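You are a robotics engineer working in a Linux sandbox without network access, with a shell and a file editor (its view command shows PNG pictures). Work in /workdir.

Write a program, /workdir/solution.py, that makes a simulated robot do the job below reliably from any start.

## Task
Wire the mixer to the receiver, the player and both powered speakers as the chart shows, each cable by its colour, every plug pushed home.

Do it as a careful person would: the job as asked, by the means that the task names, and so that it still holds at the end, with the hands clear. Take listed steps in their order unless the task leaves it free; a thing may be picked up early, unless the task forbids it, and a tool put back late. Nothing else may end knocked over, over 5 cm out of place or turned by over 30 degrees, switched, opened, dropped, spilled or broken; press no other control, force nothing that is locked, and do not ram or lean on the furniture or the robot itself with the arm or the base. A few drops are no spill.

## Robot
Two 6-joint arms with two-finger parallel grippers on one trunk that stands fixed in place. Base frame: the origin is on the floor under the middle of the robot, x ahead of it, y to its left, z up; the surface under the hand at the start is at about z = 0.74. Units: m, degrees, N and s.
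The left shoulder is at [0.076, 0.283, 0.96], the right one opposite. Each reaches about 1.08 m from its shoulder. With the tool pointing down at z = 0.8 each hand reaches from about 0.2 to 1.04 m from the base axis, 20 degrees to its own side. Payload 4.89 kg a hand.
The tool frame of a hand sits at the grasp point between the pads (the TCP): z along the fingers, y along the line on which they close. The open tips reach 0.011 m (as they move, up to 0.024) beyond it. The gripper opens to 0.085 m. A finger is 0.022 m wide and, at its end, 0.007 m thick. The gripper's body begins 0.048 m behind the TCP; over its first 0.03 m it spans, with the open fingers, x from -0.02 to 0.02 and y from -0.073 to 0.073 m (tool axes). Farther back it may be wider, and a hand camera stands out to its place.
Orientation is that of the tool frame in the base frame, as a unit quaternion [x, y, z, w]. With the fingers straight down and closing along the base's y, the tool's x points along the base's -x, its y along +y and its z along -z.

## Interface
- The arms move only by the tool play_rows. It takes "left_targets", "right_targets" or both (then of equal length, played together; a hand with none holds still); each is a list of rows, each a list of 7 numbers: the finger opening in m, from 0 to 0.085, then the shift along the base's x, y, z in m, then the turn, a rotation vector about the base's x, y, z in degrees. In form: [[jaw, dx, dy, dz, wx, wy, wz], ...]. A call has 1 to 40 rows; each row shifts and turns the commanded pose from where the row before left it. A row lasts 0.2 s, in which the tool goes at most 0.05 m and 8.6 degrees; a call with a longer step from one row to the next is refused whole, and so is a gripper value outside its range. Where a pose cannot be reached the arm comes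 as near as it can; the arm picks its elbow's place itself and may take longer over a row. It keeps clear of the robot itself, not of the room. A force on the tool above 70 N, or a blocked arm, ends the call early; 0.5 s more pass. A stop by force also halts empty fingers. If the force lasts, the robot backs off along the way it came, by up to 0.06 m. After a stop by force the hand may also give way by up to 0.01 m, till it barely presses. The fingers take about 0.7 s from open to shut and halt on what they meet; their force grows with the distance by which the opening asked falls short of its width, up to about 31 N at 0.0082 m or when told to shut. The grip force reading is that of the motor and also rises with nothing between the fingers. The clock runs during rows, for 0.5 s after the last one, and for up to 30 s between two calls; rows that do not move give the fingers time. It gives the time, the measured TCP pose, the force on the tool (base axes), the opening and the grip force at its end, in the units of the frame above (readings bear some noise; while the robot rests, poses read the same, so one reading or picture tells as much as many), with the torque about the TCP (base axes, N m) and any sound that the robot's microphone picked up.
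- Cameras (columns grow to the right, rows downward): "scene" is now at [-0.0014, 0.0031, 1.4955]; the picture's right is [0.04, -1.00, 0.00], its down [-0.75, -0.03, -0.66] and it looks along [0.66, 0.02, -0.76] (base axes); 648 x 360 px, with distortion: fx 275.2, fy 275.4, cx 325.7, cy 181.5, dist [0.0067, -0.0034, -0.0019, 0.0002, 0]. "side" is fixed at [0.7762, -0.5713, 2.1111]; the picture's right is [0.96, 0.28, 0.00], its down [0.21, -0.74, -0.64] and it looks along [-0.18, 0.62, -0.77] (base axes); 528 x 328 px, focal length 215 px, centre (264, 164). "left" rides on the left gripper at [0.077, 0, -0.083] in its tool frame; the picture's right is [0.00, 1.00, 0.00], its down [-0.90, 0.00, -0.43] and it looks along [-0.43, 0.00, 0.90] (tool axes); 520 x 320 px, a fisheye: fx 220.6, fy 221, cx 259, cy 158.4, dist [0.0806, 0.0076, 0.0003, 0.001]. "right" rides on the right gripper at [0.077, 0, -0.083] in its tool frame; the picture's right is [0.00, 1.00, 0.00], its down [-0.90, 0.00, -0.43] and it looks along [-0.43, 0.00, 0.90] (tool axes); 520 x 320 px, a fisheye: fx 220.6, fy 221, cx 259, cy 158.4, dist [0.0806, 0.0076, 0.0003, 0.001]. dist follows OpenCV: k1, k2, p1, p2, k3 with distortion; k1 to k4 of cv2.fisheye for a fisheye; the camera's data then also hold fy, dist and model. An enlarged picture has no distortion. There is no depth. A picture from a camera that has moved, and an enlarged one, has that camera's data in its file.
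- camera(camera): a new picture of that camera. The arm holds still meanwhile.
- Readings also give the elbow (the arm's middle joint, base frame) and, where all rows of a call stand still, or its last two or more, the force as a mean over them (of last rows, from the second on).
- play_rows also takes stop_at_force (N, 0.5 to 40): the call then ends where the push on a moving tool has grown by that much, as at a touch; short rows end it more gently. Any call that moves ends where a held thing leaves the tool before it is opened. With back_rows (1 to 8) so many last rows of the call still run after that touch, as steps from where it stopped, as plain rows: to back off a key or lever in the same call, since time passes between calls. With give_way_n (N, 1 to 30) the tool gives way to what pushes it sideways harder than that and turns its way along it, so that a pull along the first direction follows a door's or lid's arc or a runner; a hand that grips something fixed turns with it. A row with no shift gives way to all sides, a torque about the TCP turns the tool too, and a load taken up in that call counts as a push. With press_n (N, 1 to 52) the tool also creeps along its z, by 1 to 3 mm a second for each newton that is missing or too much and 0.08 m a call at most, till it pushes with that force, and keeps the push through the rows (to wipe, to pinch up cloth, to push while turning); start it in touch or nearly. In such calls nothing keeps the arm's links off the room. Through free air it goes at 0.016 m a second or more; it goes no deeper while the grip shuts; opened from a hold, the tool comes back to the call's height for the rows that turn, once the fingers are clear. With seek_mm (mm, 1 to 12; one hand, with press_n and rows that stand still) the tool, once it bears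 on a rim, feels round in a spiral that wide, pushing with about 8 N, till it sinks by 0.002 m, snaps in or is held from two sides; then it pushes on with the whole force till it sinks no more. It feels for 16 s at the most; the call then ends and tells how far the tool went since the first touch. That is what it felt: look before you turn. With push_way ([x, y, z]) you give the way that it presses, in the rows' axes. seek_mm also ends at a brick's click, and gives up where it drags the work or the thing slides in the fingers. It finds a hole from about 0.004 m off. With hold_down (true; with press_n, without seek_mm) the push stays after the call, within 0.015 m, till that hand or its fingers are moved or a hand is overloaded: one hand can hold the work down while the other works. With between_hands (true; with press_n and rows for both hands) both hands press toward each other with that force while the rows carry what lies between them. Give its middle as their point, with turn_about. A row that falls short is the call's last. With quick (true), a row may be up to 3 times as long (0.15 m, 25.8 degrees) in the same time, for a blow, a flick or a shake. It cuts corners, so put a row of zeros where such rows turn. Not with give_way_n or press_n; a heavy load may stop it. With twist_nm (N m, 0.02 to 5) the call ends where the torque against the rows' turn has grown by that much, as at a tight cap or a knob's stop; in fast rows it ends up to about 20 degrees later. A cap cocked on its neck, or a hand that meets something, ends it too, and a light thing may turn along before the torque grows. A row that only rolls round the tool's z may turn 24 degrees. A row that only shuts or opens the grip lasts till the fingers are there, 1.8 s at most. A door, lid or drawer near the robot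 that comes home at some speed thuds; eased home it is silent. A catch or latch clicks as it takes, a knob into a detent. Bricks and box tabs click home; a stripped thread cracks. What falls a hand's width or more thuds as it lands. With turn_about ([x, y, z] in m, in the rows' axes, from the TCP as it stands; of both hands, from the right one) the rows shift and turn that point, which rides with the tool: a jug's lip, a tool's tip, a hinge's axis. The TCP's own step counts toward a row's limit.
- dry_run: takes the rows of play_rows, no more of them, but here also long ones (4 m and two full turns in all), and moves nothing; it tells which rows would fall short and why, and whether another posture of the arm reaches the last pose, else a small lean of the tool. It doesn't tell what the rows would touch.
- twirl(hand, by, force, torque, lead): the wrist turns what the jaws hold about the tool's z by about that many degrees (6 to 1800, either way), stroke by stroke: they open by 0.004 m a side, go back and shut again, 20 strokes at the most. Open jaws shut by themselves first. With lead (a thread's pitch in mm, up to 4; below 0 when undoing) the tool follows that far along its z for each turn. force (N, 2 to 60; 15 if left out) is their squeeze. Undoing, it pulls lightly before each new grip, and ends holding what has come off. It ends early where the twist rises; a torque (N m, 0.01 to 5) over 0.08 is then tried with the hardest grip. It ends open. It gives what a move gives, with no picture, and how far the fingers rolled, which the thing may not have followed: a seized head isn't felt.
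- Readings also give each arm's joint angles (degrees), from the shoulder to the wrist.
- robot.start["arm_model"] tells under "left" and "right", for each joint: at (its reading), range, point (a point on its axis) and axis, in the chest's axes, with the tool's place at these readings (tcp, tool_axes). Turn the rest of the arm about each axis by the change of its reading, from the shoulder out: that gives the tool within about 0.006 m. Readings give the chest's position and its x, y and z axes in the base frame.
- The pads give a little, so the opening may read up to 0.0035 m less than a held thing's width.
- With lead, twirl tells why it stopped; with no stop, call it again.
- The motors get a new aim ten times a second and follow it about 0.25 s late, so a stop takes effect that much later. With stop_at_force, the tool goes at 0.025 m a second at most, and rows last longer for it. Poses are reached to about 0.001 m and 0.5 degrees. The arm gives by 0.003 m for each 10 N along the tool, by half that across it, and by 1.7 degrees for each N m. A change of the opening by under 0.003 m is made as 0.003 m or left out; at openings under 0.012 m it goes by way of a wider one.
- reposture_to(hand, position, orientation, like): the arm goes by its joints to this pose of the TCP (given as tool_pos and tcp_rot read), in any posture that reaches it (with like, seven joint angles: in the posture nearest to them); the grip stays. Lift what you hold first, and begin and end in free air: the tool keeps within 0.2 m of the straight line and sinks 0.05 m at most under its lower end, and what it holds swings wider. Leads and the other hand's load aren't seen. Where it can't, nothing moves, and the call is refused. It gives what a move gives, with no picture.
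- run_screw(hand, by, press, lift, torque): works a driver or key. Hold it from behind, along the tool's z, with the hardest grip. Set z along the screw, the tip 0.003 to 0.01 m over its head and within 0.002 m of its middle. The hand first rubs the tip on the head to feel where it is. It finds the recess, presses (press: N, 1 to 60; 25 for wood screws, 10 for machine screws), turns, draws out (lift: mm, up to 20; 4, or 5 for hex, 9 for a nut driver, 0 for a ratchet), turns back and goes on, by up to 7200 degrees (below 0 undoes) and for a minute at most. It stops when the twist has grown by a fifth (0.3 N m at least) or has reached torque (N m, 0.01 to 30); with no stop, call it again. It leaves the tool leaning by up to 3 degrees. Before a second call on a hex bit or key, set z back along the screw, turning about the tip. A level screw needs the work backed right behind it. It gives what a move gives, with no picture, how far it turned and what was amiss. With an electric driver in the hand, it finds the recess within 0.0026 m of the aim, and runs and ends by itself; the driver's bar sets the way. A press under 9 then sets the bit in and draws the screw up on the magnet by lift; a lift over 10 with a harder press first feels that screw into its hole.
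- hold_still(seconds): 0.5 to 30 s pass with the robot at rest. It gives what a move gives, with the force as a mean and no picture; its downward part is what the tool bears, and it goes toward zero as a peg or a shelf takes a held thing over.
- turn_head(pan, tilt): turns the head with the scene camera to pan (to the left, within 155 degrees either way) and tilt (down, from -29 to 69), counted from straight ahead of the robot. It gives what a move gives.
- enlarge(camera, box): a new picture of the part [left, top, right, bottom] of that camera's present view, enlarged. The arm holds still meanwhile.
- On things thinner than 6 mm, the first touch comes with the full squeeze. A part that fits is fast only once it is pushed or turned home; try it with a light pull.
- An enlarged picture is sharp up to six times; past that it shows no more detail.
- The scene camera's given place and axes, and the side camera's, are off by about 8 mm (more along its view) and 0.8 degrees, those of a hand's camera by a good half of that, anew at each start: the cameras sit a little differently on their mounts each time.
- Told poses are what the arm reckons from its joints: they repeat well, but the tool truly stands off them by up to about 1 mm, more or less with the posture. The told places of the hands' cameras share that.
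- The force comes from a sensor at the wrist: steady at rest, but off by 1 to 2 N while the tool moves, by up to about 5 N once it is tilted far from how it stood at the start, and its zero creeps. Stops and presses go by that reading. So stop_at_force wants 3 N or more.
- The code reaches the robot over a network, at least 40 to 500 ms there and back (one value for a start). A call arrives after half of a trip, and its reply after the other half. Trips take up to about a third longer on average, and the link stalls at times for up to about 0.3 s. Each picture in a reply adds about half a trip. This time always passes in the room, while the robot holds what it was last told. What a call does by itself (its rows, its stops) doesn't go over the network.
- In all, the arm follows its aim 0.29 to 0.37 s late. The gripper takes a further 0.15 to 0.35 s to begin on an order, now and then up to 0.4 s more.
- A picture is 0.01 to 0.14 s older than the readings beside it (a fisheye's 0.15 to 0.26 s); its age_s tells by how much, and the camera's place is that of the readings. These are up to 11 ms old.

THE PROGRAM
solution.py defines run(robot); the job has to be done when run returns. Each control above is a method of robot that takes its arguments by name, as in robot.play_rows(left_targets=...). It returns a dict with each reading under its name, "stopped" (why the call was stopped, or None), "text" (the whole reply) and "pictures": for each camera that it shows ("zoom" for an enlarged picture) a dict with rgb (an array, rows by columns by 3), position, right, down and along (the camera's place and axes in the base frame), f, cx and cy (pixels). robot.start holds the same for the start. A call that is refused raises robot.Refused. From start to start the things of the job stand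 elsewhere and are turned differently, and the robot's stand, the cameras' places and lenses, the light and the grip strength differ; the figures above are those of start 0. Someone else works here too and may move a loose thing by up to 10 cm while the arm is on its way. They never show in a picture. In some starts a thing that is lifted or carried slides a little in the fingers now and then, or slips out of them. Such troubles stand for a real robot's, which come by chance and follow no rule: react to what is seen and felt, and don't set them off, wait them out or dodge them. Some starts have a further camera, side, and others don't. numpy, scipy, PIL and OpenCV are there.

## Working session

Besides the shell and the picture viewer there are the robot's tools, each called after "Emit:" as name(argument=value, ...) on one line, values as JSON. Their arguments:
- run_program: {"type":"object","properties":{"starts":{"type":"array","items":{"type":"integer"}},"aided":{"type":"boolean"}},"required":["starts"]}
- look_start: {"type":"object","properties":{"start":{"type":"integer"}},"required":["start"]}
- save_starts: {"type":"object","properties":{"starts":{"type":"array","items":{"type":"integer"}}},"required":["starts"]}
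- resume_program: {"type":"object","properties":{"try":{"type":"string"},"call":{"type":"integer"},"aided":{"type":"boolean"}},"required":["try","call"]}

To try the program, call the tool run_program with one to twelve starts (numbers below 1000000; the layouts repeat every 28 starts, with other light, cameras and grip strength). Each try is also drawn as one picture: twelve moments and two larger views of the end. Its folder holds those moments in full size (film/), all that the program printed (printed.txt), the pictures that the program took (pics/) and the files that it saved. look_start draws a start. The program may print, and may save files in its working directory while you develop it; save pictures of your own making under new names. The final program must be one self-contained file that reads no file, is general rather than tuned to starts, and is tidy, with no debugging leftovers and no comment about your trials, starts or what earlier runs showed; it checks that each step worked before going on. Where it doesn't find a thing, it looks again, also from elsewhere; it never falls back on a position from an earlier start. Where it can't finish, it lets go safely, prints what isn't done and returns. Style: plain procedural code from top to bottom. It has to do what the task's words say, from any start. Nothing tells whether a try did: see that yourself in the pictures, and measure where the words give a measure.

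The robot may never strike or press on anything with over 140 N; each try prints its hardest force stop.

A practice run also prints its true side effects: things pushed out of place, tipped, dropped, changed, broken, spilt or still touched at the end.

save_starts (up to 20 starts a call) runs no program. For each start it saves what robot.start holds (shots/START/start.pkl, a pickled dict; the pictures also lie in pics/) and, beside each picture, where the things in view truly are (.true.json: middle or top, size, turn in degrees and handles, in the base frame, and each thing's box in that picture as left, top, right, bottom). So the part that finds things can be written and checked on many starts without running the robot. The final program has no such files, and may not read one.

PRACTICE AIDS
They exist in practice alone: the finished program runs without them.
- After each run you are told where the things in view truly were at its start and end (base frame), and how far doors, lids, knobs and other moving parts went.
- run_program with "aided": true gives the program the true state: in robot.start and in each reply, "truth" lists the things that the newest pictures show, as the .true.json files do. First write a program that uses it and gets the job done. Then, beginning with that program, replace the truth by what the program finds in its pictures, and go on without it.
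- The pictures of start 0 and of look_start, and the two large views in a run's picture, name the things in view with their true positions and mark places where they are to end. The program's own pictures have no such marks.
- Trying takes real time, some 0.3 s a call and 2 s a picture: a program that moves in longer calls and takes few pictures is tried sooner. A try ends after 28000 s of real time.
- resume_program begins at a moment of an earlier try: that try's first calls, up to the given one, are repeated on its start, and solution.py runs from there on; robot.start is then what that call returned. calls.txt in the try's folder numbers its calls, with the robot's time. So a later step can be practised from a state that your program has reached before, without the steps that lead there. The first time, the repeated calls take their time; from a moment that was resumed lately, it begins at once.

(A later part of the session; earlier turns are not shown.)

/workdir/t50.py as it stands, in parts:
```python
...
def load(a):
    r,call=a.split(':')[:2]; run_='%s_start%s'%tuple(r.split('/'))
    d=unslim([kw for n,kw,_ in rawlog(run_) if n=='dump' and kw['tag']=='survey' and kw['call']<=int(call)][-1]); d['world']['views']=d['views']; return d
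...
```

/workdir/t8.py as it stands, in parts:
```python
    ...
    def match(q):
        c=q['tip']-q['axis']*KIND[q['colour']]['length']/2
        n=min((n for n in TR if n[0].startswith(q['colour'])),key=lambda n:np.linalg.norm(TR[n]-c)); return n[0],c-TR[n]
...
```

```bash
cd /workdir && cat > t56.py <<'E'
# review estimate against truth
import glob,re,pickle,sys,collections,numpy as np
OFF={'MIC 1':(0,.1,.8),'MIC 2':(0,.06,.8),'LINE 3':(0,.02,.791),'OUT L':(0,-.06,.8),'OUT R':(0,-.1,.8),'OUT A':(.134,.047,.799),'OUT B':(.134,-.003,.799),'LINE OUT':(.143,-.083,.852),'left INPUT':(.189,.325,.845),'right INPUT':(.189,-.325,.845)}
D=collections.defaultdict(list)
for d in sorted(sum([glob.glob('runs/%s_*'%p) for p in sys.argv[1:]],[])):
    L=pickle.load(open(d+'/log.pkl','rb')); m=[kw['world']['devices']['mixer'][:2,3] for n,kw,r in L if n=='dump'][0]
    m=np.r_[np.round((m-[.627,.03])/.05)*.05+[.627,.03],0]; Rr=[r for n,kw,r in L if n not in('dump','start')]
    for l in open(d+'/trace.txt'):
        g=re.match(r'\[(\d+) \d+s\] review (.*) (\S+) (\S+)$',l.strip())
        if not g: continue
        c,s,q,o=int(g[1]),g[2],float(g[3]),float(g[4]); home=m+OFF[s]; t=None
        for r in Rr[:c][::-1]:
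            P=[np.array(x['centre']) for x in r.get('truth') or [] if 'plug' in x['name'] and np.linalg.norm(np.array(x['centre'])-home)<.008]
            if P: t=round((P[0]-home)@([0,0,1] if OFF[s][0]==0 else [-1,0,0])*1000); break
        if t is not None: D[s,t].append(o)
for k in sorted(D): v=np.array(D[k]); print(k,len(v),'mean %.2f sd %.2f max %.1f min %.1f'%(v.mean(),v.std(),v.max(),v.min()))
E
python3 t56.py 016 018
```

```text
('LINE 3', 0) 32 mean 0.04 sd 0.66 max 1.1 min -1.7
('LINE 3', 1) 1 mean 1.00 sd 0.00 max 1.0 min 1.0
('LINE 3', 2) 2 mean 1.20 sd 0.00 max 1.2 min 1.2
('LINE 3', 7) 2 mean 15.05 sd 0.05 max 15.1 min 15.0
('LINE OUT', 0) 32 mean 0.01 sd 0.30 max 0.5 min -0.6
('LINE OUT', 7) 2 mean 15.15 sd 7.15 max 22.3 min 8.0
('MIC 1', 0) 34 mean 0.04 sd 0.32 max 0.7 min -0.5
('MIC 1', 1) 2 mean 0.65 sd 0.05 max 0.7 min 0.6
('MIC 1', 2) 1 mean 13.40 sd 0.00 max 13.4 min 13.4
('MIC 2', 0) 29 mean 0.59 sd 0.57 max 1.6 min -1.5
('MIC 2', 1) 4 mean 1.10 sd 0.70 max 2.0 min 0.1
('OUT A', 0) 29 mean 0.16 sd 0.37 max 1.9 min -0.2
('OUT A', 1) 4 mean 0.90 sd 0.38 max 1.4 min 0.4
('OUT A', 3) 1 mean 0.20 sd 0.00 max 0.2 min 0.2
('OUT B', 0) 32 mean 0.24 sd 0.26 max 1.0 min -0.3
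('OUT B', 1) 2 mean 1.15 sd 0.35 max 1.5 min 0.8
('OUT B', 2) 1 mean 3.50 sd 0.00 max 3.5 min 3.5
('OUT B', 3) 2 mean 3.05 sd 0.15 max 3.2 min 2.9
('OUT L', 0) 25 mean 0.63 sd 0.34 max 1.2 min -0.1
('OUT L', 1) 7 mean 1.19 sd 0.31 max 1.5 min 0.5
('OUT R', 0) 26 mean -0.17 sd 0.20 max 0.1 min -0.6
('OUT R', 1) 3 mean 0.57 sd 0.29 max 0.9 min 0.2
('left INPUT', 0) 29 mean 0.46 sd 0.22 max 0.9 min 0.1
('left INPUT', 1) 3 mean 1.03 sd 0.09 max 1.1 min 0.9
('right INPUT', 0) 27 mean 0.14 sd 0.32 max 0.9 min -0.5
('right INPUT', 1) 3 mean 0.87 sd 0.33 max 1.3 min 0.5
```

```bash
cd /workdir && wc -l src/*.py && cat build.sh && cat src/a_base.py
```

```text
   180 src/a_base.py
   185 src/b_rig.py
    78 src/c_room.py
   299 src/d_plugs.py
   351 src/e_move.py
   269 src/f_plan.py
   221 src/g_track.py
   422 src/h_work.py
  2005 total
cd /workdir && cat src/*.py rec.py > solution.py && python3 -c "import ast;ast.parse(open('solution.py').read())"
"""Wires the mixer to the receiver, the player and both speakers."""
import itertools
import re

import cv2
import numpy as np
from scipy import ndimage
from scipy.optimize import least_squares
from scipy.spatial import cKDTree
from scipy.spatial.transform import Rotation

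HANDS = ("left", "right")
SIDE = {"left": 1.0, "right": -1.0}
OTHER = {"left": "right", "right": "left"}
AHEAD, LEFT, UP = np.eye(3)
NOTHING = np.zeros((0, 3))
TABLE_Z = 0.74


# ---------------------------------------------------------------- geometry

def unit(v):
    v = np.asarray(v, float)
    return v / np.maximum(np.linalg.norm(v, axis=-1, keepdims=True), 1e-12)


def across(v, axis):
    """The direction of what is left of v at right angles to axis."""
    v = np.asarray(v, float)
    return unit(v - np.sum(v * axis, -1, keepdims=True) * axis)


def turn(axis, degrees):
    return Rotation.from_rotvec(unit(axis) * np.radians(degrees)).as_matrix()


def angle_between(a, b):
    return np.degrees(np.arccos(np.clip(np.sum(unit(a) * unit(b), -1), -1, 1)))


def make_pose(place, axes=np.eye(3)):
    pose = np.eye(4)
    pose[:3, :3] = axes
    pose[:3, 3] = place
    return pose


def shifted(pose, by):
    pose = np.array(pose)
    pose[..., :3, 3] += by
    return pose


def tilted(pose, point, axis, degrees):
    return shifted(make_pose(0, turn(axis, degrees)) @ shifted(pose, -point), point)


def carry(pose, points):
    """Points of a pose's own frame in the outer frame; takes a stack of poses too."""
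    points = np.asarray(points, float)
    if pose.ndim == 2 or points.ndim == 1:
        return points @ np.swapaxes(pose[..., :3, :3], -1, -2) + pose[..., :3, 3]
    return points @ np.swapaxes(pose[:, :3, :3], 1, 2) + pose[:, None, :3, 3]


def step_between(a, b):
    """Shift (m) and rotation vector (degrees) that lead from pose a to pose b."""
    rotation = Rotation.from_matrix(b[:3, :3] @ a[:3, :3].T)
    return b[:3, 3] - a[:3, 3], np.degrees(rotation.as_rotvec())


def nudged(pose, change):
    """The pose shifted by change[:3] and turned about its origin by change[3:] (radians)."""
    return make_pose(pose[:3, 3] + change[:3], Rotation.from_rotvec(change[3:]).as_matrix() @ pose[:3, :3])


def side_axes(axis):
    """Two directions at right angles to axis, the first as near to up as can be."""
    first = across(np.where(np.abs(axis[..., 2:]) > 0.98, -AHEAD, UP), axis)
    return first, np.cross(axis, first)


# ---------------------------------------------------------------- the arms

JOINTS = [0, 1, 3, 4, 5, 6]

# Between these joint angles an arm is neither stretched out, folded on itself nor locked at the wrist.
SOUND_ANGLES = ([-180, -180, 16, -180, 14, -180], [180, 180, 160, 280, 180, 180])
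CAMERA_MOUNT = make_pose([0.077, 0, -0.083], turn(LEFT, -25.4) @ turn(UP, 90))


def read_arm(start, hand):
    """Link lengths and joint ranges from the arm model."""
    model = start["arm_model"][hand]
    point, axis = np.array(model["point"]), np.array(model["axis"])
    tool_z = np.array(model["tool_axes"])[2]
    return {"base": point[0] + start["chest position"],
            "upper": np.linalg.norm(point[3] - point[0]),
            "fore": np.linalg.norm(point[4] - point[3]),
            "shoulder_offset": (point[1] - point[0]) @ axis[1],
            "offset": (point[5] - point[0]) @ axis[1],
            "wrist": abs((point[6] - point[5]) @ axis[5]),
            "tool": (model["tcp"] - point[5]) @ tool_z,
            "sense": -SIDE[hand],
            "range": np.clip(np.array(model["range"])[JOINTS].T, *SOUND_ANGLES)}


def solve_arm(arm, poses):
    """Joint angles, degrees left to the nearest joint limit and link balls for a stack of tool poses."""
    x, z = poses[:, :3, 0], poses[:, :3, 2]
    head = poses[:, :3, 3] - arm["tool"] * z
    out = head - arm["base"]
    radius = np.maximum(np.hypot(out[:, 0], out[:, 1]), 0.15)
    heading = np.arctan2(out[:, 1], out[:, 0]) - np.arcsin(arm["offset"] / radius)
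    u = np.stack([np.cos(heading), np.sin(heading), 0 * heading], 1)
    n = np.cross(UP, u)
    swing = np.arcsin(np.clip(-arm["sense"] * np.sum(z * n, 1), -1, 1))
    pitch = np.arctan2(-np.sum(z * u, 1), -z[:, 2])
    link = np.cos(pitch)[:, None] * u - np.sin(pitch)[:, None] * UP
    middle = head - arm["wrist"] * link
    wrist = middle - arm["offset"] * n
    far, high = np.sum((wrist - arm["base"]) * u, 1), wrist[:, 2] - arm["base"][2]
    a, b = arm["upper"], arm["fore"]
    bend = np.arccos(np.clip((far ** 2 + high ** 2 - a * a - b * b) / (2 * a * b), -1, 1))
    lift = np.arctan2(far, high) - np.arctan2(b * np.sin(bend), a + b * np.cos(bend))
    roll = np.arctan2(arm["sense"] * np.sum(np.cross(-link, x) * z, 1), np.sum(-link * x, 1))
    angles = np.degrees(np.stack([arm["sense"] * heading, lift, bend, lift + bend - pitch,
                                  swing + np.pi / 2, roll], 1))
    spare = np.minimum(angles - arm["range"][0], arm["range"][1] - angles).min(1)
    elbow = arm["base"] + a * (np.sin(lift)[:, None] * u + np.cos(lift)[:, None] * UP)
    beside = arm["shoulder_offset"] * n
    balls = []
    for start, end, count, size in ((head + 0.03 * link, middle - 0.02 * link, 5, 0.06),
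                                    (middle, wrist - 0.2 * arm["offset"] * n, 5, 0.06),
                                    (wrist, elbow, 8, 0.06),
                                    (elbow, elbow + 1.1 * beside, 3, 0.07),
                                    (elbow + beside, arm["base"] + beside, 6, 0.065)):
        for share in np.linspace(0, 1, count)[1:]:
            balls.append(np.c_[start + share * (end - start), np.full(len(poses), size)])
    return angles, spare, np.stack(balls, 1)


def tool_axes(arm, angles):
    """The tool's orientation at these joint angles."""
    heading, lift, bend, wrist, swing, roll = angles
    return (turn(UP, arm["sense"] * heading) @ turn(LEFT, lift + bend - wrist)
            @ turn(AHEAD, arm["sense"] * (90 - swing)) @ turn(LEFT, 180) @ turn(UP, arm["sense"] * roll))


def tip_reach(jaw):
    """How far the finger tips stand beyond the TCP at this opening."""
    return np.sqrt(0.057 ** 2 - (jaw / 2 - 0.00625) ** 2) - 0.033


def finger_balls(jaw):
    """Balls (x, y, z, radius) of the tool frame that fill the two fingers."""
    tip, half = tip_reach(jaw), jaw / 2
    quarter = [(0.0105, half + 0.0005, tip - 0.0005, 0.0005), (0.0105, half + 0.0065, tip - 0.0005, 0.0005),
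               (0.004, half + 0.0035, tip - 0.0035, 0.0035)]
    quarter += [(0.0045, half + 0.0068, tip - back, 0.0068) for back in (0.012, 0.022, 0.032)]
    return np.concatenate([np.array(quarter) * [sx, sy, 1, 1] for sx in (1, -1) for sy in (1, -1)])


def hand_balls(jaw):
    """Balls of the tool frame that fill the finger links, the gripper's body and its camera."""
    tip, half = tip_reach(jaw), jaw / 2
    quarter = [(0.007, half + 0.008, tip - 0.045, 0.01), (0.006, half + 0.024, tip - 0.049, 0.009),
               (0.007, half / 2 + 0.04, tip - 0.07, 0.01), (0.007, 0.058, tip - 0.091, 0.01),
               (0.009, half / 2 + 0.011, tip - 0.067, 0.012), (0.0, 0.024, -0.08, 0.022)]
    halves = [(0.08, 0.006, -0.093, 0.01), (0.088, 0.006, -0.103, 0.01), (0.078, 0.004, -0.107, 0.014),
              (0.054, 0.0, -0.115, 0.01), (-0.045, 0.01, -0.094, 0.012), (-0.043, 0.008, -0.112, 0.015)]
    balls = [np.array(quarter) * [sx, sy, 1, 1] for sx in (1, -1) for sy in (1, -1)]
    balls += [np.array(halves) * [1, sy, 1, 1] for sy in (1, -1)]
    balls.append([(0, 0, z, 0.042) for z in (-0.125, -0.16, -0.195, -0.23, -0.26)])
    return np.unique(np.concatenate(balls), axis=0)


def place_balls(poses, balls):
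    sizes = np.broadcast_to(balls[:, 3:], (len(poses), len(balls), 1))
    return np.concatenate([carry(poses, balls[:, :3]), sizes], -1)
```

```bash
cd /workdir && cat src/e_move.py
```

```text
# ---------------------------------------------------------------- moving

OPEN = 0.085
SNAG = 10
CABLE_ZONE = (0.2, 0.38, 0.11)


def tool_pose(world, hand):
    reading = world["reading"]
    return make_pose(reading[hand + "_tool_pos"], Rotation.from_quat(reading[hand + "_tcp_rot"]).as_matrix())


def standing_arm(world, hand):
    return arm_balls(world, hand, tool_pose(world, hand)[None], world["reading"][hand + "_width"])[0]


def listen(world, reply):
    """Notes the sounds that a reply tells of, and passes it on."""
    world["heard"].update(re.findall("snap|pop", " ".join(re.findall("heard:.*", reply["text"]))))
    return reply


def play(world, hand, steps, **options):
    """Plays steps (shift and turn) at the hand's present opening; returns why it stopped, or None."""
    for first in range(0, len(steps), 40):
        rows = [[world["jaw"][hand], *map(float, step)] for step in steps[first:first + 40]]
        world["reading"] = listen(world, world["robot"].play_rows(**{hand + "_targets": rows}, **options))
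        if world["reading"]["stopped"]:
            break
    return world["reading"]["stopped"]


def set_jaw(world, hand, width):
    world["jaw"][hand] = float(width)
    play(world, hand, np.zeros((3, 6)))


def follow(world, hand, poses, pace=0.045, **options):
    """Moves straight from pose to pose, by at most pace (m) a row; returns why it stopped, or None."""
    steps, last = [], tool_pose(world, hand)
    for pose in poses:
        shift, rotation = step_between(last, pose)
        count = int(max(np.linalg.norm(shift) / pace, np.linalg.norm(rotation) / 8.4)) + 1
        steps += [np.r_[shift, rotation] / count] * count
        last = pose
    return play(world, hand, steps + [np.zeros(6)], **options)


def backed_off(poses, by):
    return shifted(poses, -by * poses[..., :3, 2])


def outer_plug(pose, plug):
    """A plug given in a pose's own frame, in the outer frame."""
    return {**plug, "tip": carry(pose, plug["tip"]), "axis": pose[:3, :3] @ plug["axis"]}


def is_holding(world, hand):
    held = world["held"][hand]
    most = 2 * KIND[held["colour"]]["radius"] + 0.002
    return max(held["width"] - 0.006, 0.0008) < world["reading"][hand + "_width"] < most


def room_at(world, hand, poses, jaw):
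    """For each pose the gap (m) that the fingers keep from all that is fixed, the gap that the rest
    of the arm keeps, and the joint angles; the gaps are below zero where it can't be reached."""
    angles, spare, links = solve_arm(world["arms"][hand], poses)
    fingers = finger_balls(jaw)
    balls = np.concatenate([place_balls(poses, np.concatenate([fingers, hand_balls(jaw)])), links], 1)
    gaps = np.minimum(gap_to_fixed(world, balls), 0.01 * (spare[:, None] - 2))
    return gaps[:, :len(fingers)].min(1), gaps[:, len(fingers):].min(1), angles


def brushing(world, balls, ignore=None):
    """For each pose's balls, how deep (m) they reach into the cables; plugged cables count more."""
    depth = np.zeros(len(balls))
    for colour, points in world["cables"].items():
        if colour != ignore:
            plugged = len(anchors(world, colour))
            gap = gap_to_balls(balls, as_balls(points, CABLE_RADIUS * (1 + plugged / 2))).min(1)
            depth += (1 + plugged) * np.maximum(-gap, 0)
    return depth


def anchors(world, colour):
    """The tails of a cable's plugs that are home."""
    return [plug_tail(world["seated"][socket]) for socket in WIRING[colour] if socket in world["seated"]]


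def tautness(world, held, poses):
    """For each tool pose, the share that it takes of the cable between the hand and the end that is plugged in."""
    spans = [np.linalg.norm(poses[:, :3, 3] - anchor, axis=1) for anchor in anchors(world, held["colour"])]
    return np.max([np.zeros(len(poses)), *spans], 0) / held["tether"]


def within_loops(world, balls):
    """For each pose's balls, whether a cable that is plugged in at both ends could lie round one of them."""
    within = np.zeros(len(balls), bool)
    for colour, length in CABLE_LENGTH.items():
        spans = [np.linalg.norm(balls[..., :3] - anchor, axis=-1) for anchor in anchors(world, colour)]
        if len(spans) == 2:
            within |= np.any(sum(spans) < length, 1)
    return within


def routes(world, hand, start, goal):
    """Ways from start to goal as stacks of poses."""
    arm = world["arms"][hand]
    first, last = solve_arm(arm, np.array([start, goal]))[0]
    a, b = start[:3, 3], goal[:3, 3]
    turning = angle_between(*np.array([start, goal])[:, :3, :3].swapaxes(1, 2)).max() + 0.3 * np.abs(last - first).max()
    corners = [(a, b)]
    for rise, back in ((0.01, 0), (0.05, 0), (0.03, 0.05), (0.1, 0), (0.07, 0.11), (0.16, 0.04), (0.22, 0.12)):
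        height = max(min(a[2], b[2]) + rise, min(max(a[2], b[2]) + rise, 1.12))
        corners.append([np.array([p[0] - back, p[1], max(p[2], height)]) for p in (a, b)])
    for over_a, over_b in corners:
        poses = [start]
        for p, q, low, high in ((a, over_a, 0, 0), (over_a, over_b, 0, 1), (over_b, b, 1, 1)):
            count = int(np.ceil(max(np.linalg.norm(q - p) / 0.03, (high - low) * (turning + 0.1) / 8)))
            for share in np.linspace(0, 1, count + 1)[1:]:
                angles = first + (low + share * (high - low)) * (last - first)
                poses.append(make_pose(p + share * (q - p), tool_axes(arm, angles)))
        yield np.array(poses[:-1] + [goal])


def rate_route(world, hand, poses):
    """What a way costs (endless if it isn't free), which of its steps call for feeling the way,
    and the gap that it keeps from the other arm."""
    held, balls = world["held"].get(hand), arm_balls(world, hand, poses, world["jaw"][hand])
    *gaps, angles = room_at(world, hand, poses, world["jaw"][hand])
    low = np.all(np.abs(from_mixer(world, balls[..., :3])) - balls[..., 3:] < CABLE_ZONE, -1).any(1)
    wary, cost = (np.min(gaps, 0) < 0.02) | (low & bool(world["seated"])) | bool(held), 0
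    wary |= (brushing(world, balls + [0, 0, 0, 0.015]) > 0) | within_loops(world, balls)
    if held:
        load = place_balls(poses, plug_balls([held]))
        balls = np.concatenate([balls, load], 1)
        gaps.append(gap_to_fixed(world, load).min(1))
        cost += ramp(from_mixer(world, load[..., :3])[..., 0].min(), -0.1, -0.2)
        cost += 2 * ramp(tautness(world, held, poses).max(), 0.7, 1)
    gaps, wary = np.array(gaps), wary[1:] | wary[:-1]
    least = np.clip(np.minimum(gaps[:, :1], gaps[:, -1:]), -0.04, 0.004) - 0.003
    if np.any(gaps[:, 1:] < least) or gaps[:2, -1].min() < -0.001 or np.abs(np.diff(angles, axis=0)).max() > 45:
        return np.inf, wary, 0
    apart = gap_to_balls(balls[1:], standing_arm(world, OTHER[hand])).min()
    cost += np.linalg.norm(np.diff(poses[:, :3, 3], axis=0), axis=1) @ (1 + wary) + 0.5 * (apart < 0.01)
    cost += 0.1 * ramp(gaps, 0.02, 0).sum() + 12 * brushing(world, balls, held and held["colour"]).sum()
    return cost, wary, apart


def drive(world, hand, poses, wary):
    """Follows a way and tells whether it got through. Where it meets with something it goes back
    a little, and notes for a held plug where that was and which way it was pulled."""
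    for careful, part in itertools.groupby(range(1, len(poses)), lambda k: wary[k - 1]):
        if follow(world, hand, poses[list(part)], **({"stop_at_force": SNAG} if careful else {})):
            stop, pull = tool_pose(world, hand), np.array(world["reading"][hand + "_ft_force"])
            here = np.argmin(np.sum(((poses - stop) * [0.2, 0.2, 0.2, 1]) ** 2, (1, 2)))
            follow(world, hand, poses[max(here - 2, 0):max(here, 1)][::-1], stop_at_force=2 * SNAG)
            if hand in world["held"]:
                world["held"][hand]["snags"].append((stop[:3, 3], unit(pull - world["reading"][hand + "_ft_force"])))
            return False
    return True


def travel(world, hand, goal, make_room=True, tries=3):
    """Takes a hand to a pose by a free way, parking the other if need be; tells whether it got there."""
    for rank in range(tries):
        if hand in world["held"] and not is_holding(world, hand):
            return False
        ways = list(routes(world, hand, tool_pose(world, hand), goal))
        poses = sorted(ways, key=lambda poses: rate_route(world, hand, poses)[0])[rank]
        cost, wary, apart = rate_route(world, hand, poses)
        if np.isfinite(cost) and apart < 0.01 and make_room and park(world, OTHER[hand]):
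            cost, wary, apart = rate_route(world, hand, poses)
        if not np.isfinite(cost) or apart <= 0:
            R.say('no route', hand, rank, round(cost, 1), round(apart, 3))  # dev
            return False
        if drive(world, hand, poses, wary):
            shift, rotation = step_between(tool_pose(world, hand), goal)
            return np.linalg.norm(shift) < 0.008 and np.linalg.norm(rotation) < 4
    return False


def park(world, hand):
    rest = make_pose([0.4, 0.56 * SIDE[hand], 1.1], turn(UP, 20 * SIDE[hand]) @ turn(LEFT, 180))
    return travel(world, hand, rest, make_room=False)


def withdraw(world, hand, distance):
    """Draws a hand back along its own length as far as there is room, and rolls it free of a cable that catches."""
    poses = backed_off(np.array([tool_pose(world, hand)] * 8), np.linspace(0.02, distance, 8)[:, None])
    fingers, rest, angles = room_at(world, hand, poses, world["jaw"][hand])
    apart = gap_to_balls(arm_balls(world, hand, poses, world["jaw"][hand]), standing_arm(world, OTHER[hand])).min(1)
    free = (np.min([fingers, rest, apart], 0) > -0.001) & (angles[:, 2] < 150)
    goal = poses[np.cumprod(free[1:]).sum()]
    for roll in np.sign(angles[0, 5]) * SIDE[hand] * np.array([45, 45, -120]):
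        if not follow(world, hand, [shifted(goal, 0.004 * UP)], stop_at_force=SNAG):
            return
        slack = backed_off(tool_pose(world, hand), -0.015)
        follow(world, hand, [slack], stop_at_force=SNAG)
        rolled = np.array([slack @ make_pose(0, turn(UP, share * roll)) for share in (0.25, 0.5, 0.75, 1)])
        if np.min(room_at(world, hand, rolled, world["jaw"][hand])[:2]) > 0.003:
            follow(world, hand, rolled, stop_at_force=SNAG)
            goal = make_pose(goal[:3, 3], tool_pose(world, hand)[:3, :3])


# ---------------------------------------------------------------- looking

CLOSE = 0.07


def snapshot(world, hand, target, radius):
    """An enlarged picture of what lies within radius of target, or None if that is out of view."""
    lens, tool = world["lenses"][hand], tool_pose(world, hand)
    local = carry(np.linalg.inv(tool @ world["mount"][hand]), target)
    size, middle = np.array(lens["rgb"].shape[1::-1]), to_pixels(lens, local)
    if np.any(middle < 0) or np.any(middle > size) or local[2] < 0.02:
        return None
    half = int(np.clip(lens["focal"][0] * np.arctan(radius / np.linalg.norm(local)), 28, size[1] / 2 - 1))
    corner = np.clip(middle - half, 0, size - 2 * half).astype(int)
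    reply = listen(world, world["robot"].enlarge(camera=hand, box=[*corner.tolist(), *(corner + 2 * half).tolist()]))
    view = read_view(reply["pictures"]["zoom"], hand, tool)
    view["scale"], view["close"] = view["focal"][0] / local[2], radius < CLOSE
    view["arms"] = np.concatenate([standing_arm(world, side) for side in HANDS])
    return view


def view_poses(target, way, distance, within):
    """Tool poses that show the target, clear of the fingers, from up to within degrees off way."""
    first, second = side_axes(way)
    ways = [way] + [turn(first * np.cos(k) + second * np.sin(k), off) @ way
                    for off in np.linspace(0, within, 4)[1:] for k in np.arange(8) * np.pi / 4]
    poses, costs = [], []
    rolls = np.array([make_pose(0, turn(UP, roll) @ turn(AHEAD, -10)) for roll in range(0, 360, 20)])
    for direction, farther in itertools.product(ways, (1, 1.25, 1.6)):
        frame = make_pose(target + farther * distance * direction, np.stack([*side_axes(-direction), -direction], 1))
        poses.append(frame @ rolls @ np.linalg.inv(CAMERA_MOUNT))
        costs += [angle_between(direction, way) / 15 + 3 * (farther - 1)] * len(rolls)
    return np.concatenate(poses), np.array(costs)


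def look(world, hands, target, radius, way, distance, within=25, unlike=None):
    """Brings one of the hands' cameras to about distance from the target, on the side that way points to
    but well away from the view unlike, and returns its enlarged picture; None where none can be had."""
    poses, costs = view_poses(target, unit(way), distance, within)
    eyes, options = carry(poses, CAMERA_MOUNT[:3, 3]), []
    if unlike:
        costs += 8 * ramp(angle_between(eyes - target, camera_pose(world, unlike)[:3, 3] - target), 28, 8)
    if radius < 0.08:
        cables = np.concatenate([NOTHING, *world["cables"].values()]) - target
        along = unit(eyes - target) @ cables.T
        costs += 0.25 * np.sum((along > 0.025) & (np.sum(cables ** 2, 1) - along ** 2 < 0.016 ** 2), 1)
    for hand in hands:
        arm, other = world["arms"][hand], standing_arm(world, OTHER[hand])
        angles, spare, _ = solve_arm(arm, poses)
        cost = costs + np.abs(angles - solve_arm(arm, tool_pose(world, hand)[None])[0]).max(1) / 70
        cost += np.abs(angles[:, 5]) / 200
        usable = np.flatnonzero((spare > 8) & line_is_free(world, eyes, target, other))
        usable = usable[np.argsort(cost[usable])[:400]]
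        if len(usable):
            balls = arm_balls(world, hand, poses[usable], OPEN)
            free = np.minimum(gap_to_solids(world, balls), gap_to_balls(balls, other)).min(1) > 0.03
            free &= brushing(world, balls + [0, 0, 0, 0.015]) == 0
            options += [(cost[k], hand, k) for k in usable[free]]
    for _, hand, k in sorted(options)[:18:3]:
        if travel(world, hand, poses[k], make_room=len(hands) > 1):
            if world["jaw"][hand] < OPEN:
                set_jaw(world, hand, OPEN)
            return snapshot(world, hand, target, radius)
    return None


def look_round(world, target, radius, ways, distance):
    return [view for way in ways if (view := look(world, HANDS, target, radius, way, distance))]


# ---------------------------------------------------------------- finding the equipment

def blobs(mask, grid, least, most):
    count, _, stats, middles = cv2.connectedComponentsWithStats(mask.astype(np.uint8))
    return [grid[round(middles[k, 1]), round(middles[k, 0])] for k in range(1, count) if least <= stats[k, 4] <= most]


def spot_mixer(world, view):
    """The mixer's rough pose from its row of two red and two blue knobs, or None."""
    knob = np.array(DEVICES["mixer"]["marks"]["knob 0"][1])
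    grid = plane_grid(np.array([0.6, 0, TABLE_Z + MIXER_HEIGHT + knob[2]]), AHEAD, LEFT, 0.55, 0.0015)
    red, green, blue = np.moveaxis(sample(cv2.GaussianBlur(view["rgb"], (0, 0), 1), project(world, view, grid)), -1, 0)
    reds = blobs((red > 1.5 * green + 15) & (green < 1.4 * blue + 10), grid, 12, 100)
    blues = blobs(blue > 1.3 * red + 25, grid, 12, 100)
    for first, last in itertools.product(reds, blues):
        row = first - last
        if (abs(np.linalg.norm(row) - 0.12) < 0.012
                and np.linalg.norm(reds - (first - row / 3), axis=1).min() < 0.004
                and np.linalg.norm(blues - (last + row / 3), axis=1).min() < 0.004):
            axes = np.stack([np.cross(unit(row), UP), unit(row), UP], 1)
            return make_pose((first + last) / 2 - axes @ (knob - 0.06 * LEFT), axes)
    return None


def find_mixer(world):
    """Draws both hands back and up, then looks over the table until the mixer shows."""
    for side, yaw in ((0.2, -20), (0.2, 10), (0.35, -45), (0.35, 20)):
        for hand in HANDS:
            axes = turn(UP, yaw * SIDE[hand]) @ turn(LEFT, 160)
            follow(world, hand, [make_pose([0.46, side * SIDE[hand], 1.08], axes)])
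        for hand in HANDS:
            target = carry(tool_pose(world, hand) @ CAMERA_MOUNT, [0, 0, 0.4])
            pose = spot_mixer(world, snapshot(world, hand, target - 0.12 * SIDE[hand] * LEFT, 0.33))
            if pose is not None:
                world["devices"]["mixer"] = pose
                return True
    return False


def survey_equipment(world):
    """Measures every device's place and, with them, how the cameras truly sit; returns those not found."""
    axes, shots = world["devices"]["mixer"][:3, :3], []

    def shoot(hands, names, radius, way, distance):
        middle = np.mean([socket_of(world, mark)[0] for name in names for mark in DEVICES[name]["marks"]], 0)
        view = look(world, hands, middle + 0.004 * axes @ unit(way), radius, axes @ way, distance)
        shots.extend((view, name) for name in names if view)

    def fit():
        sightings = []
        for reach in (0.025, 0.01):
            sightings = [seen for view, name in shots for seen in find_marks(world, view, name, reach)]
            if sightings:
                adjust(world, sightings)
        views = {name: {id(seen[2]) for seen in sightings if seen[0] == name} for name in DEVICES}
        return sightings, [name for name in DEVICES if len(views[name]) < (4 if name == "mixer" else 2)]

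    for hand in HANDS:
        other = OTHER[hand]
        for way in ((-1, -0.5 * SIDE[other], 0.8), (-1, 0.4 * SIDE[other], 0.8)):
            shoot([other], [other + " speaker"], 0.075, way, 0.28)
        for way in ((-0.6, 0.1 * SIDE[hand], 1), (0.1, 0.7 * SIDE[hand], 1), (0.2, -0.3 * SIDE[hand], 1)):
            shoot([hand], ["mixer"], 0.135, way, 0.24)
        shoot([hand], ["receiver", "player"], 0.1, (-1, 0.5 * SIDE[hand], 0.8), 0.26)
        park(world, hand)
    sightings, missing = fit()
    for way in ((-1, 0, 1.2), (-1, 0.7, 0.6), (-1, -0.7, 0.6)):
        for name in missing:
            shoot(HANDS, [name], 0.13, way, 0.3)
        if missing:
            sightings, missing = fit()
    if "mixer" not in missing:
        balance_colours(world, sightings)
    return missing
```

```bash
cd /workdir && cat src/f_plan.py
```

```text
# ---------------------------------------------------------------- planning grips

WORKING_LEANS = (36, 46, 56, 66)
STANDOFF = 0.045
HOVER = 0.016
SAG = 5


def plug_frame(plug):
    """The pose with its origin at the plug's tip and its z along the plug."""
    return make_pose(plug["tip"], np.stack([*side_axes(plug["axis"]), plug["axis"]], 1))


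def plug_shift(old, new):
    """The shortest motion that takes one pose of a plug to another."""
    rotation = turn(np.cross(old["axis"], new["axis"]), angle_between(old["axis"], new["axis"]))
    return make_pose(new["tip"] - rotation @ old["tip"], rotation)


def seated_plug(world, colour, socket):
    mouth, way = socket_of(world, socket)
    return {"colour": colour, "tip": mouth + KIND[colour]["depth"] * way, "axis": way}


def other_cables(world, colour):
    return np.concatenate([NOTHING] + [points for other, points in world["cables"].items() if other != colour])


def clutter_near(world, colour, own):
    """Points of the cables and loose plugs round some balls that hold a part of the cable of this colour."""
    cable = world["cables"].get(colour, NOTHING)
    points = [other_cables(world, colour), cable[gap_to_balls(as_balls(cable, 0.0), own) > 0]]
    for plug in itertools.chain(*world["plugs"].values()):
        if plug["colour"] != colour or gap_to_balls(as_balls(plug_middle(plug), 0.0), own) > 0:
            balls, (up, side) = plug_balls([plug]), side_axes(plug["axis"])
            points += [balls[:, :3] + (balls[:, 3:] - CABLE_RADIUS) * way for way in (up, side, -side)]
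    points = np.concatenate(points)
    return points[gap_to_balls(as_balls(points, 0.07), own) < 0]


def caught_by_fingers(poses, jaws, points):
    """For each pose, how many of the points lie between the fingers or in their way."""
    local = carry(np.linalg.inv(poses), points)
    return np.sum((np.abs(local[..., 0]) < 0.0135) & (np.abs(local[..., 1]) < np.reshape(jaws, (-1, 1)) / 2 + 0.009)
                  & (local[..., 2] < 0.025) & (local[..., 2] > -0.05), 1)


def grips_on(world, point, axis, width, leans, skew, clutter):
    """Grips on a round thing just behind a point of its axis, the best for each side and lean. lean is the
    angle of the tool to the axis, bite how far the fingers reach past it, slack their play about the thing,
    and skew the angle by which they swing it round as they shut."""
    up, side = side_axes(axis)
    point = point + 0.011 * (turn(up, skew) @ axis - axis)
    axis, side = turn(up, skew) @ axis, turn(up, skew) @ side
    ways = list(itertools.product(leans, [-8, 8, *range(-180, 180, 15)]))
    depths = list(itertools.product([0.015, 0.013, 0.011, *np.arange(0.0098, width / 5, -0.0007)],
                                    (max(0.013, 0.024 - width), max(0.006, 0.016 - width))))
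    lean, roll, bite, slack = np.array([way + depth for way in ways for depth in depths]).T[..., None]
    sin, cos = np.abs(np.sin(np.radians(lean))), np.cos(np.radians(lean))
    out = np.cos(np.radians(roll)) * up + np.sin(np.radians(roll)) * side
    z, x = cos * axis - sin * out, np.sign(lean) * (sin * axis + cos * out)
    end = point - 0.011 * sin * axis - (bite - 0.011 * np.abs(cos)) * out
    poses = np.tile(np.eye(4), (len(end), 1, 1))
    poses[:, :3] = np.stack([x, np.cross(z, x), z, end - tip_reach(width) * z], -1)
    jaws, cost = width + slack[:, 0] + (width + 0.01) * np.radians(abs(skew)), np.full(len(end), np.inf)
    for jaw in np.unique(jaws):
        balls = place_balls(poses, np.concatenate([finger_balls(width), finger_balls(jaw)]))
        some = (jaws == jaw) & (np.min(balls[..., 2] - balls[..., 3], 1) > table_height(world) + 0.0002)
        gap = gap_to_fixed(world, balls[some], table=False).min(1)
        cost[some] = np.where(gap > 0.001, 2 * ramp(gap, 0.005, 0.001), np.inf)
        cost[some] += 1.5 * caught_by_fingers(poses[some], jaw, clutter)
    cost += (0.63 * width / bite[:, 0]) ** 2 + 0.005 / slack[:, 0] + abs(skew) / 15
    best = cost.reshape(len(ways), -1).argmin(1) + np.arange(len(ways)) * len(depths)
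    return [{"cost": cost[k], "pose": poses[k], "jaw": jaws[k], "lean": lean[k, 0], "width": width}
            for k in best if np.isfinite(cost[k])]


def plug_grips(world, plug, front, leans, skew=0):
    """Grips on a plug that leave so much of its front free."""
    kind = KIND[plug["colour"]]
    own = as_balls(plug["tip"] - np.arange(0.02, kind["length"] + 0.02, 0.006)[:, None] * plug["axis"], 0.009)
    return grips_on(world, plug["tip"] - front * plug["axis"], plug["axis"], 2 * kind["radius"], leans, skew,
                    clutter_near(world, plug["colour"], own))


def lead_grips(world, plug, leans, skew):
    """Grips on the cable behind a plug; the farther back and the less well seen, the more they cost."""
    path, grips = lead_of(world, plug), []
    gone = np.r_[0, np.cumsum(np.linalg.norm(np.diff(path, axis=0), axis=1))]
    for along in np.arange(0.014, min(gone[-1] - 0.008, 0.24), 0.016):
        piece = np.array([np.interp(along + np.linspace(-0.02, 0.02, 9), gone, values) for values in path.T]).T
        point, axis = piece[2:-2].mean(0), unit(piece[:3].sum(0) - piece[-3:].sum(0))
        clutter = clutter_near(world, plug["colour"], as_balls(piece, 0.007))
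        extra = 3 + 40 * along + 5 * np.mean(times_shown(world, piece[2:-2]) < 3)
        for grip in grips_on(world, point + 0.011 * axis, axis, 2 * CABLE_RADIUS, leans, skew, clutter):
            grips.append({**grip, "cost": grip["cost"] + extra, "along": along})
    return grips


def arm_costs(world, hand, poses, jaw, ignore=None):
    """What it costs to bring the hand along its z to each pose; endless where that can't be done."""
    cost = np.zeros(len(poses))
    for stack in (poses, backed_off(poses, STANDOFF)):
        fingers, rest, angles = room_at(world, hand, stack, jaw)
        spare = solve_arm(world["arms"][hand], stack)[1]
        cost += np.where((rest > 0.004) & (fingers > -0.0005), ramp(rest, 0.012, 0.004), np.inf)
        cost += 60 * brushing(world, place_balls(stack, hand_balls(jaw)), ignore)
        cost += ramp(spare, 20, 8) + 4 * ramp(spare, 9, 2) + np.abs(angles[:, 0]) / 120
    return cost


def within_reach(world, hand, plug, grips):
    """Those of the grips that this hand can take, with the arm's costs added, the best first."""
    plans = []
    for jaw in {grip["jaw"] for grip in grips}:
        some = [grip for grip in grips if grip["jaw"] == jaw]
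        for grip, cost in zip(some, arm_costs(world, hand, np.array([grip["pose"] for grip in some]), jaw)):
            if np.isfinite(cost):
                cost += grip["cost"] + 4 * times_tried(world, grip["pose"])
                plans.append({**grip, "cost": cost, "hand": hand, "plug": plug})
    return sorted(plans, key=lambda plan: plan["cost"])


def cheapest(plans):
    return min(plans, key=lambda plan: plan["cost"], default={"cost": np.inf})


def times_tried(world, poses):
    return sum((np.linalg.norm(old[:3, 3] - poses[..., :3, 3], axis=-1) < 0.008)
               & (angle_between(old[:3, 2], poses[..., :3, 2]) < 18) for old in world["tried"])


def as_held(plan, pose):
    """The plan's plug in the frame of a tool that grips it at this pose; tether is the cable beyond the grip."""
    plug = outer_plug(np.linalg.inv(pose), plan["plug"])
    tether = max(plug.get("lead", CABLE_LENGTH[plug["colour"]]) - plan.get("along", 0), 0.03)
    return {**plug, "width": plan["width"], "tether": tether, "snags": []}


def room_in_push(world, hand, held, poses):
    """The gap that hand and arm keep at each pose when the push makes them sag round the held plug."""
    return room_at(world, hand, poses @ tilted(np.eye(4), held["tip"], LEFT, -SAG), held["width"])[1]


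def seat_poses(world, hand, held, socket):
    """Tool poses, all round, that hold the plug home in the socket, and what each costs."""
    home, kind = seated_plug(world, held["colour"], socket), KIND[held["colour"]]
    rolls = np.array([make_pose(0, turn(UP, roll)) for roll in range(0, 360, 6)])
    poses, jaw = plug_frame(home) @ rolls @ np.linalg.inv(plug_frame(held)), held["width"] + 0.008
    costs = 15 * ramp(room_in_push(world, hand, held, poses), 0.006, -0.009)
    poses = poses @ tilted(np.eye(4), held["tip"], LEFT, kind["cocking"])
    hovering = shifted(poses, -(kind["depth"] + HOVER) * home["axis"])
    costs[np.minimum(*room_at(world, hand, hovering, held["width"])[:2]) < 0] = np.inf
    costs += arm_costs(world, hand, shifted(poses, -0.002 * home["axis"]), jaw, held["colour"])
    sides = across(-poses[:, :3, 2], home["axis"])
    costs += caught_by_fingers(poses, jaw, other_cables(world, held["colour"])) / 2 + times_tried(world, poses) / 2
    for anchor in anchors(world, held["colour"]):
        costs += ramp(sides @ (anchor - home["tip"]), 0, 0.3)
    return poses, costs + angle_between(sides, side_axes(home["axis"])[0]) / 60


def way_in(world, hand, socket, pose, missed=()):
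    """How far beside a socket to bring the held plug up to the panel, so that on its way over it shoves
    cables off the socket instead of pinning them there. missed lists ways that didn't lead in."""
    held, (mouth, way) = world["held"][hand], socket_of(world, socket)
    offsets = plane_grid(0, *side_axes(way), 0.024, 0.004).reshape(-1, 3)
    cables = other_cables(world, held["colour"]) - mouth
    cables = cables[(cables @ way > -0.03) & (cables @ way < 0.004) & (np.linalg.norm(cables, axis=1) < 0.07)]
    apart = np.linalg.norm(np.cross(cables - offsets[:, None], way), axis=-1).min(1, initial=1)
    costs = 3 * ramp(apart, 0.02, 0.008) + 50 * np.linalg.norm(offsets, axis=1)
    for offset in missed if len(cables) else ():
        costs += 2 * ramp(np.linalg.norm(offsets - offset, axis=1), 0.02, 0)
    for gap in (0.002, HOVER):
        poses = shifted(np.array([pose] * len(offsets)), offsets - (KIND[held["colour"]]["depth"] + gap) * way)
        load = gap_to_balls(place_balls(poses, plug_balls([held])), fixed_balls(world)).min(1)
        room = np.min([load, *room_at(world, hand, poses, held["width"])[:2]], 0)
        costs[room < min(0.003, room[len(room) // 2])] = np.inf
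    return offsets[np.argmin(costs)]


def winding(world, hand, start, poses):
    """A cost for rolling the hand so far on the way to each pose that the cable may wind round it."""
    rolls = solve_arm(world["arms"][hand], np.concatenate([[start], poses]))[0][:, 5]
    return 5 * ramp(np.abs(rolls[1:] - rolls[0]), 0, 260) ** 2


def plans_to_seat(world, plug, sockets):
    """Grips from which the plug can go straight into whichever of the sockets it is meant for."""
    grips, plans = plug_grips(world, plug, KIND[plug["colour"]]["depth"] + 0.004, WORKING_LEANS), []
    for hand, lean in itertools.product(HANDS, WORKING_LEANS):
        some = within_reach(world, hand, plug, [grip for grip in grips if grip["lean"] == lean])[:3]
        for plan in some:
            seats = [seat_poses(world, hand, as_held(plan, plan["pose"]), socket) for socket in sockets]
            cost = np.mean([np.min(costs + winding(world, hand, plan["pose"], poses)) for poses, costs in seats])
            plans.append({**plan, "cost": plan["cost"] + cost + abs(lean - 48) / 15, "seat": True})
    return plans


def fold_of(plug):
    """Where the fold in the middle of a plug's cable lies if the cable runs straight from the plug."""
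    return plug_tail(plug) - CABLE_LENGTH[plug["colour"]] / 2 * plug["axis"]


def resting_places(world, plug, socket):
    """The best poses of a plug on the open table from which a hand could take it to the socket, and their costs."""
    colour, kind = plug["colour"], KIND[plug["colour"]]
    spots = itertools.product(np.arange(-0.11, 0.14, 0.03), np.arange(-0.42, 0.43, 0.03))
    spots = carry(world["devices"]["mixer"], [(x, y, kind["radius"] - MIXER_HEIGHT) for x, y in spots])
    walls = gap_to_solids(world, as_balls(spots + 0.04 * UP, 0.0), table=False)
    strain = np.max([0 * walls] + [np.linalg.norm(spots - end, axis=1) for end in anchors(world, colour)], 0)
    costs = 4 * ramp(walls, 0.1, 0.05) + 25 * np.maximum(strain / plug.get("lead", CABLE_LENGTH[colour]) - 0.55, 0)
    things = np.r_[as_balls(other_cables(world, colour), 0.0), plug_balls(itertools.chain(*world["plugs"].values()))]
    costs += 4 * ramp(gap_to_balls(as_balls(spots, 0.0), things), 0.06, 0.01)
    costs += 8 * np.linalg.norm(spots - plug_middle(plug), axis=1)
    ahead, sides = from_mixer(world, spots)[:, 0], np.sign(from_mixer(world, spots)[:, 1])
    costs += ramp(ahead, -0.05, -0.11) + 8 * ramp(ahead, 0.04, -0.11) * (from_mixer(world, plug["tip"])[0] < -0.19)
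    costs += 6 * (sides != (-1 if socket in ("OUT L", "OUT R", "right INPUT") else 1))
    chosen = np.ravel([[k for k in np.argsort(costs) if walls[k] > 0.05 and sides[k] == side][:30] for side in (1, -1)])
    rests = [{"colour": colour, "axis": axis, "tip": spot + kind["middle"] * axis}
             for spot in spots[chosen] for axis in (turn(UP, k) @ AHEAD for k in range(0, 360, 20))]
    costs, frames = np.repeat(costs[chosen], 18), np.array([plug_frame(rest) for rest in rests])
    grips = plug_grips({**world, "cables": {}, "plugs": {}}, rests[0], kind["depth"] + 0.004, [56])
    grip = {**min(grips, key=lambda grip: grip["cost"]), "plug": rests[0]}
    poses, held = frames @ np.linalg.inv(frames[0]) @ grip["pose"], as_held(grip, grip["pose"])
    ease = np.min([arm_costs(world, hand, poses, grip["jaw"], colour) + seat_poses(world, hand, held, socket)[1].min()
                   for hand in HANDS] + [np.full(len(rests), 20.0)], 0)
    costs += ndimage.convolve1d(ease.reshape(-1, 18), [0.05, 0.15, 0.6, 0.15, 0.05], mode="wrap").ravel()
    folds = np.array([fold_of(rest) for rest in rests])
    costs += 6 * np.linalg.norm((folds - fold_of(plug))[:, :2], axis=1)
    for end in anchors(world, colour):
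        costs += 3 * ramp(np.linalg.norm(folds - end, axis=1) / CABLE_LENGTH[colour], 0.45, 0.85)
    lead = place_balls(frames, np.array([(0.02, 0, -back, 0.02) for back in (0.07, 0.1, 0.13, 0.16)]))
    costs += 0.5 * np.sum(gap_to_solids(world, lead) < 0, 1) + 2 * ramp(from_mixer(world, folds)[:, 0], -0.2, -0.3)
    best = np.argsort(costs)[:300]
    return frames[best], costs[best]


def rest_poses(world, hand, tool, held, places):
    """Tool poses that lay a held plug on each of the places, and what each costs. A plug that is held
    by its cable is only shifted over the table and turned about the vertical."""
    (frames, costs), plug = places, outer_plug(tool, held)
    if held["width"] > 2 * CABLE_RADIUS:
        side = across(-tool[:3, 2], plug["axis"])
        frame = make_pose(plug["tip"], np.stack([side, np.cross(plug["axis"], side), plug["axis"]], 1))
    else:
        height = min(plug["tip"][2] + 0.01 * abs(plug["axis"][2]), plug_tail(plug)[2])
        frame = plug_frame({"tip": np.r_[plug["tip"][:2], height], "axis": across(plug["axis"], UP)})
    poses, jaw = shifted(frames @ np.linalg.inv(frame) @ tool, 0.002 * UP), held["width"] + 0.008
    poses[:, 2, 3] += np.maximum(0.002 - gap_to_solids(world, place_balls(poses, finger_balls(jaw))).min(1), 0)
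    costs = costs + 15 * ramp(tautness(world, held, poses), 0.7, 1.1) + winding(world, hand, tool, poses)
    return poses, costs + arm_costs(world, hand, poses, jaw, held["colour"])


def plans_to_shift(world, plug, socket, cramped=False):
    """Grips, on a plug or its cable, that will do to take it to a better place; more of them in a cramped spot."""
    leans, on_plug, on_lead, plans = (46, 66, 90, 114, -66, -90, -114, -134), [], [], []
    for skew in (-44, -22, 0, 22, 44) if cramped else (0,):
        on_lead += lead_grips(world, plug, leans if cramped else (90, -90, 60, -120), skew)
        for ahead in (0.011, 0.02, 0.028) if "quality" in plug else ():
            on_plug += plug_grips(world, plug, KIND[plug["colour"]]["middle"] - ahead, leans, 0.7 * skew)
    places = resting_places(world, plug, socket)
    for hand, some in itertools.product(HANDS, [on_plug, on_lead]):
        for plan in within_reach(world, hand, plug, some)[:6]:
            cost = rest_poses(world, hand, plan["pose"], as_held(plan, plan["pose"]), places)[1].min()
            cost += 1 + 2.5 * world["shifts"].count((plug["colour"], plan["width"]))
            plans.append({**plan, "cost": plan["cost"] + cost, "seat": False})
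    return plans
```

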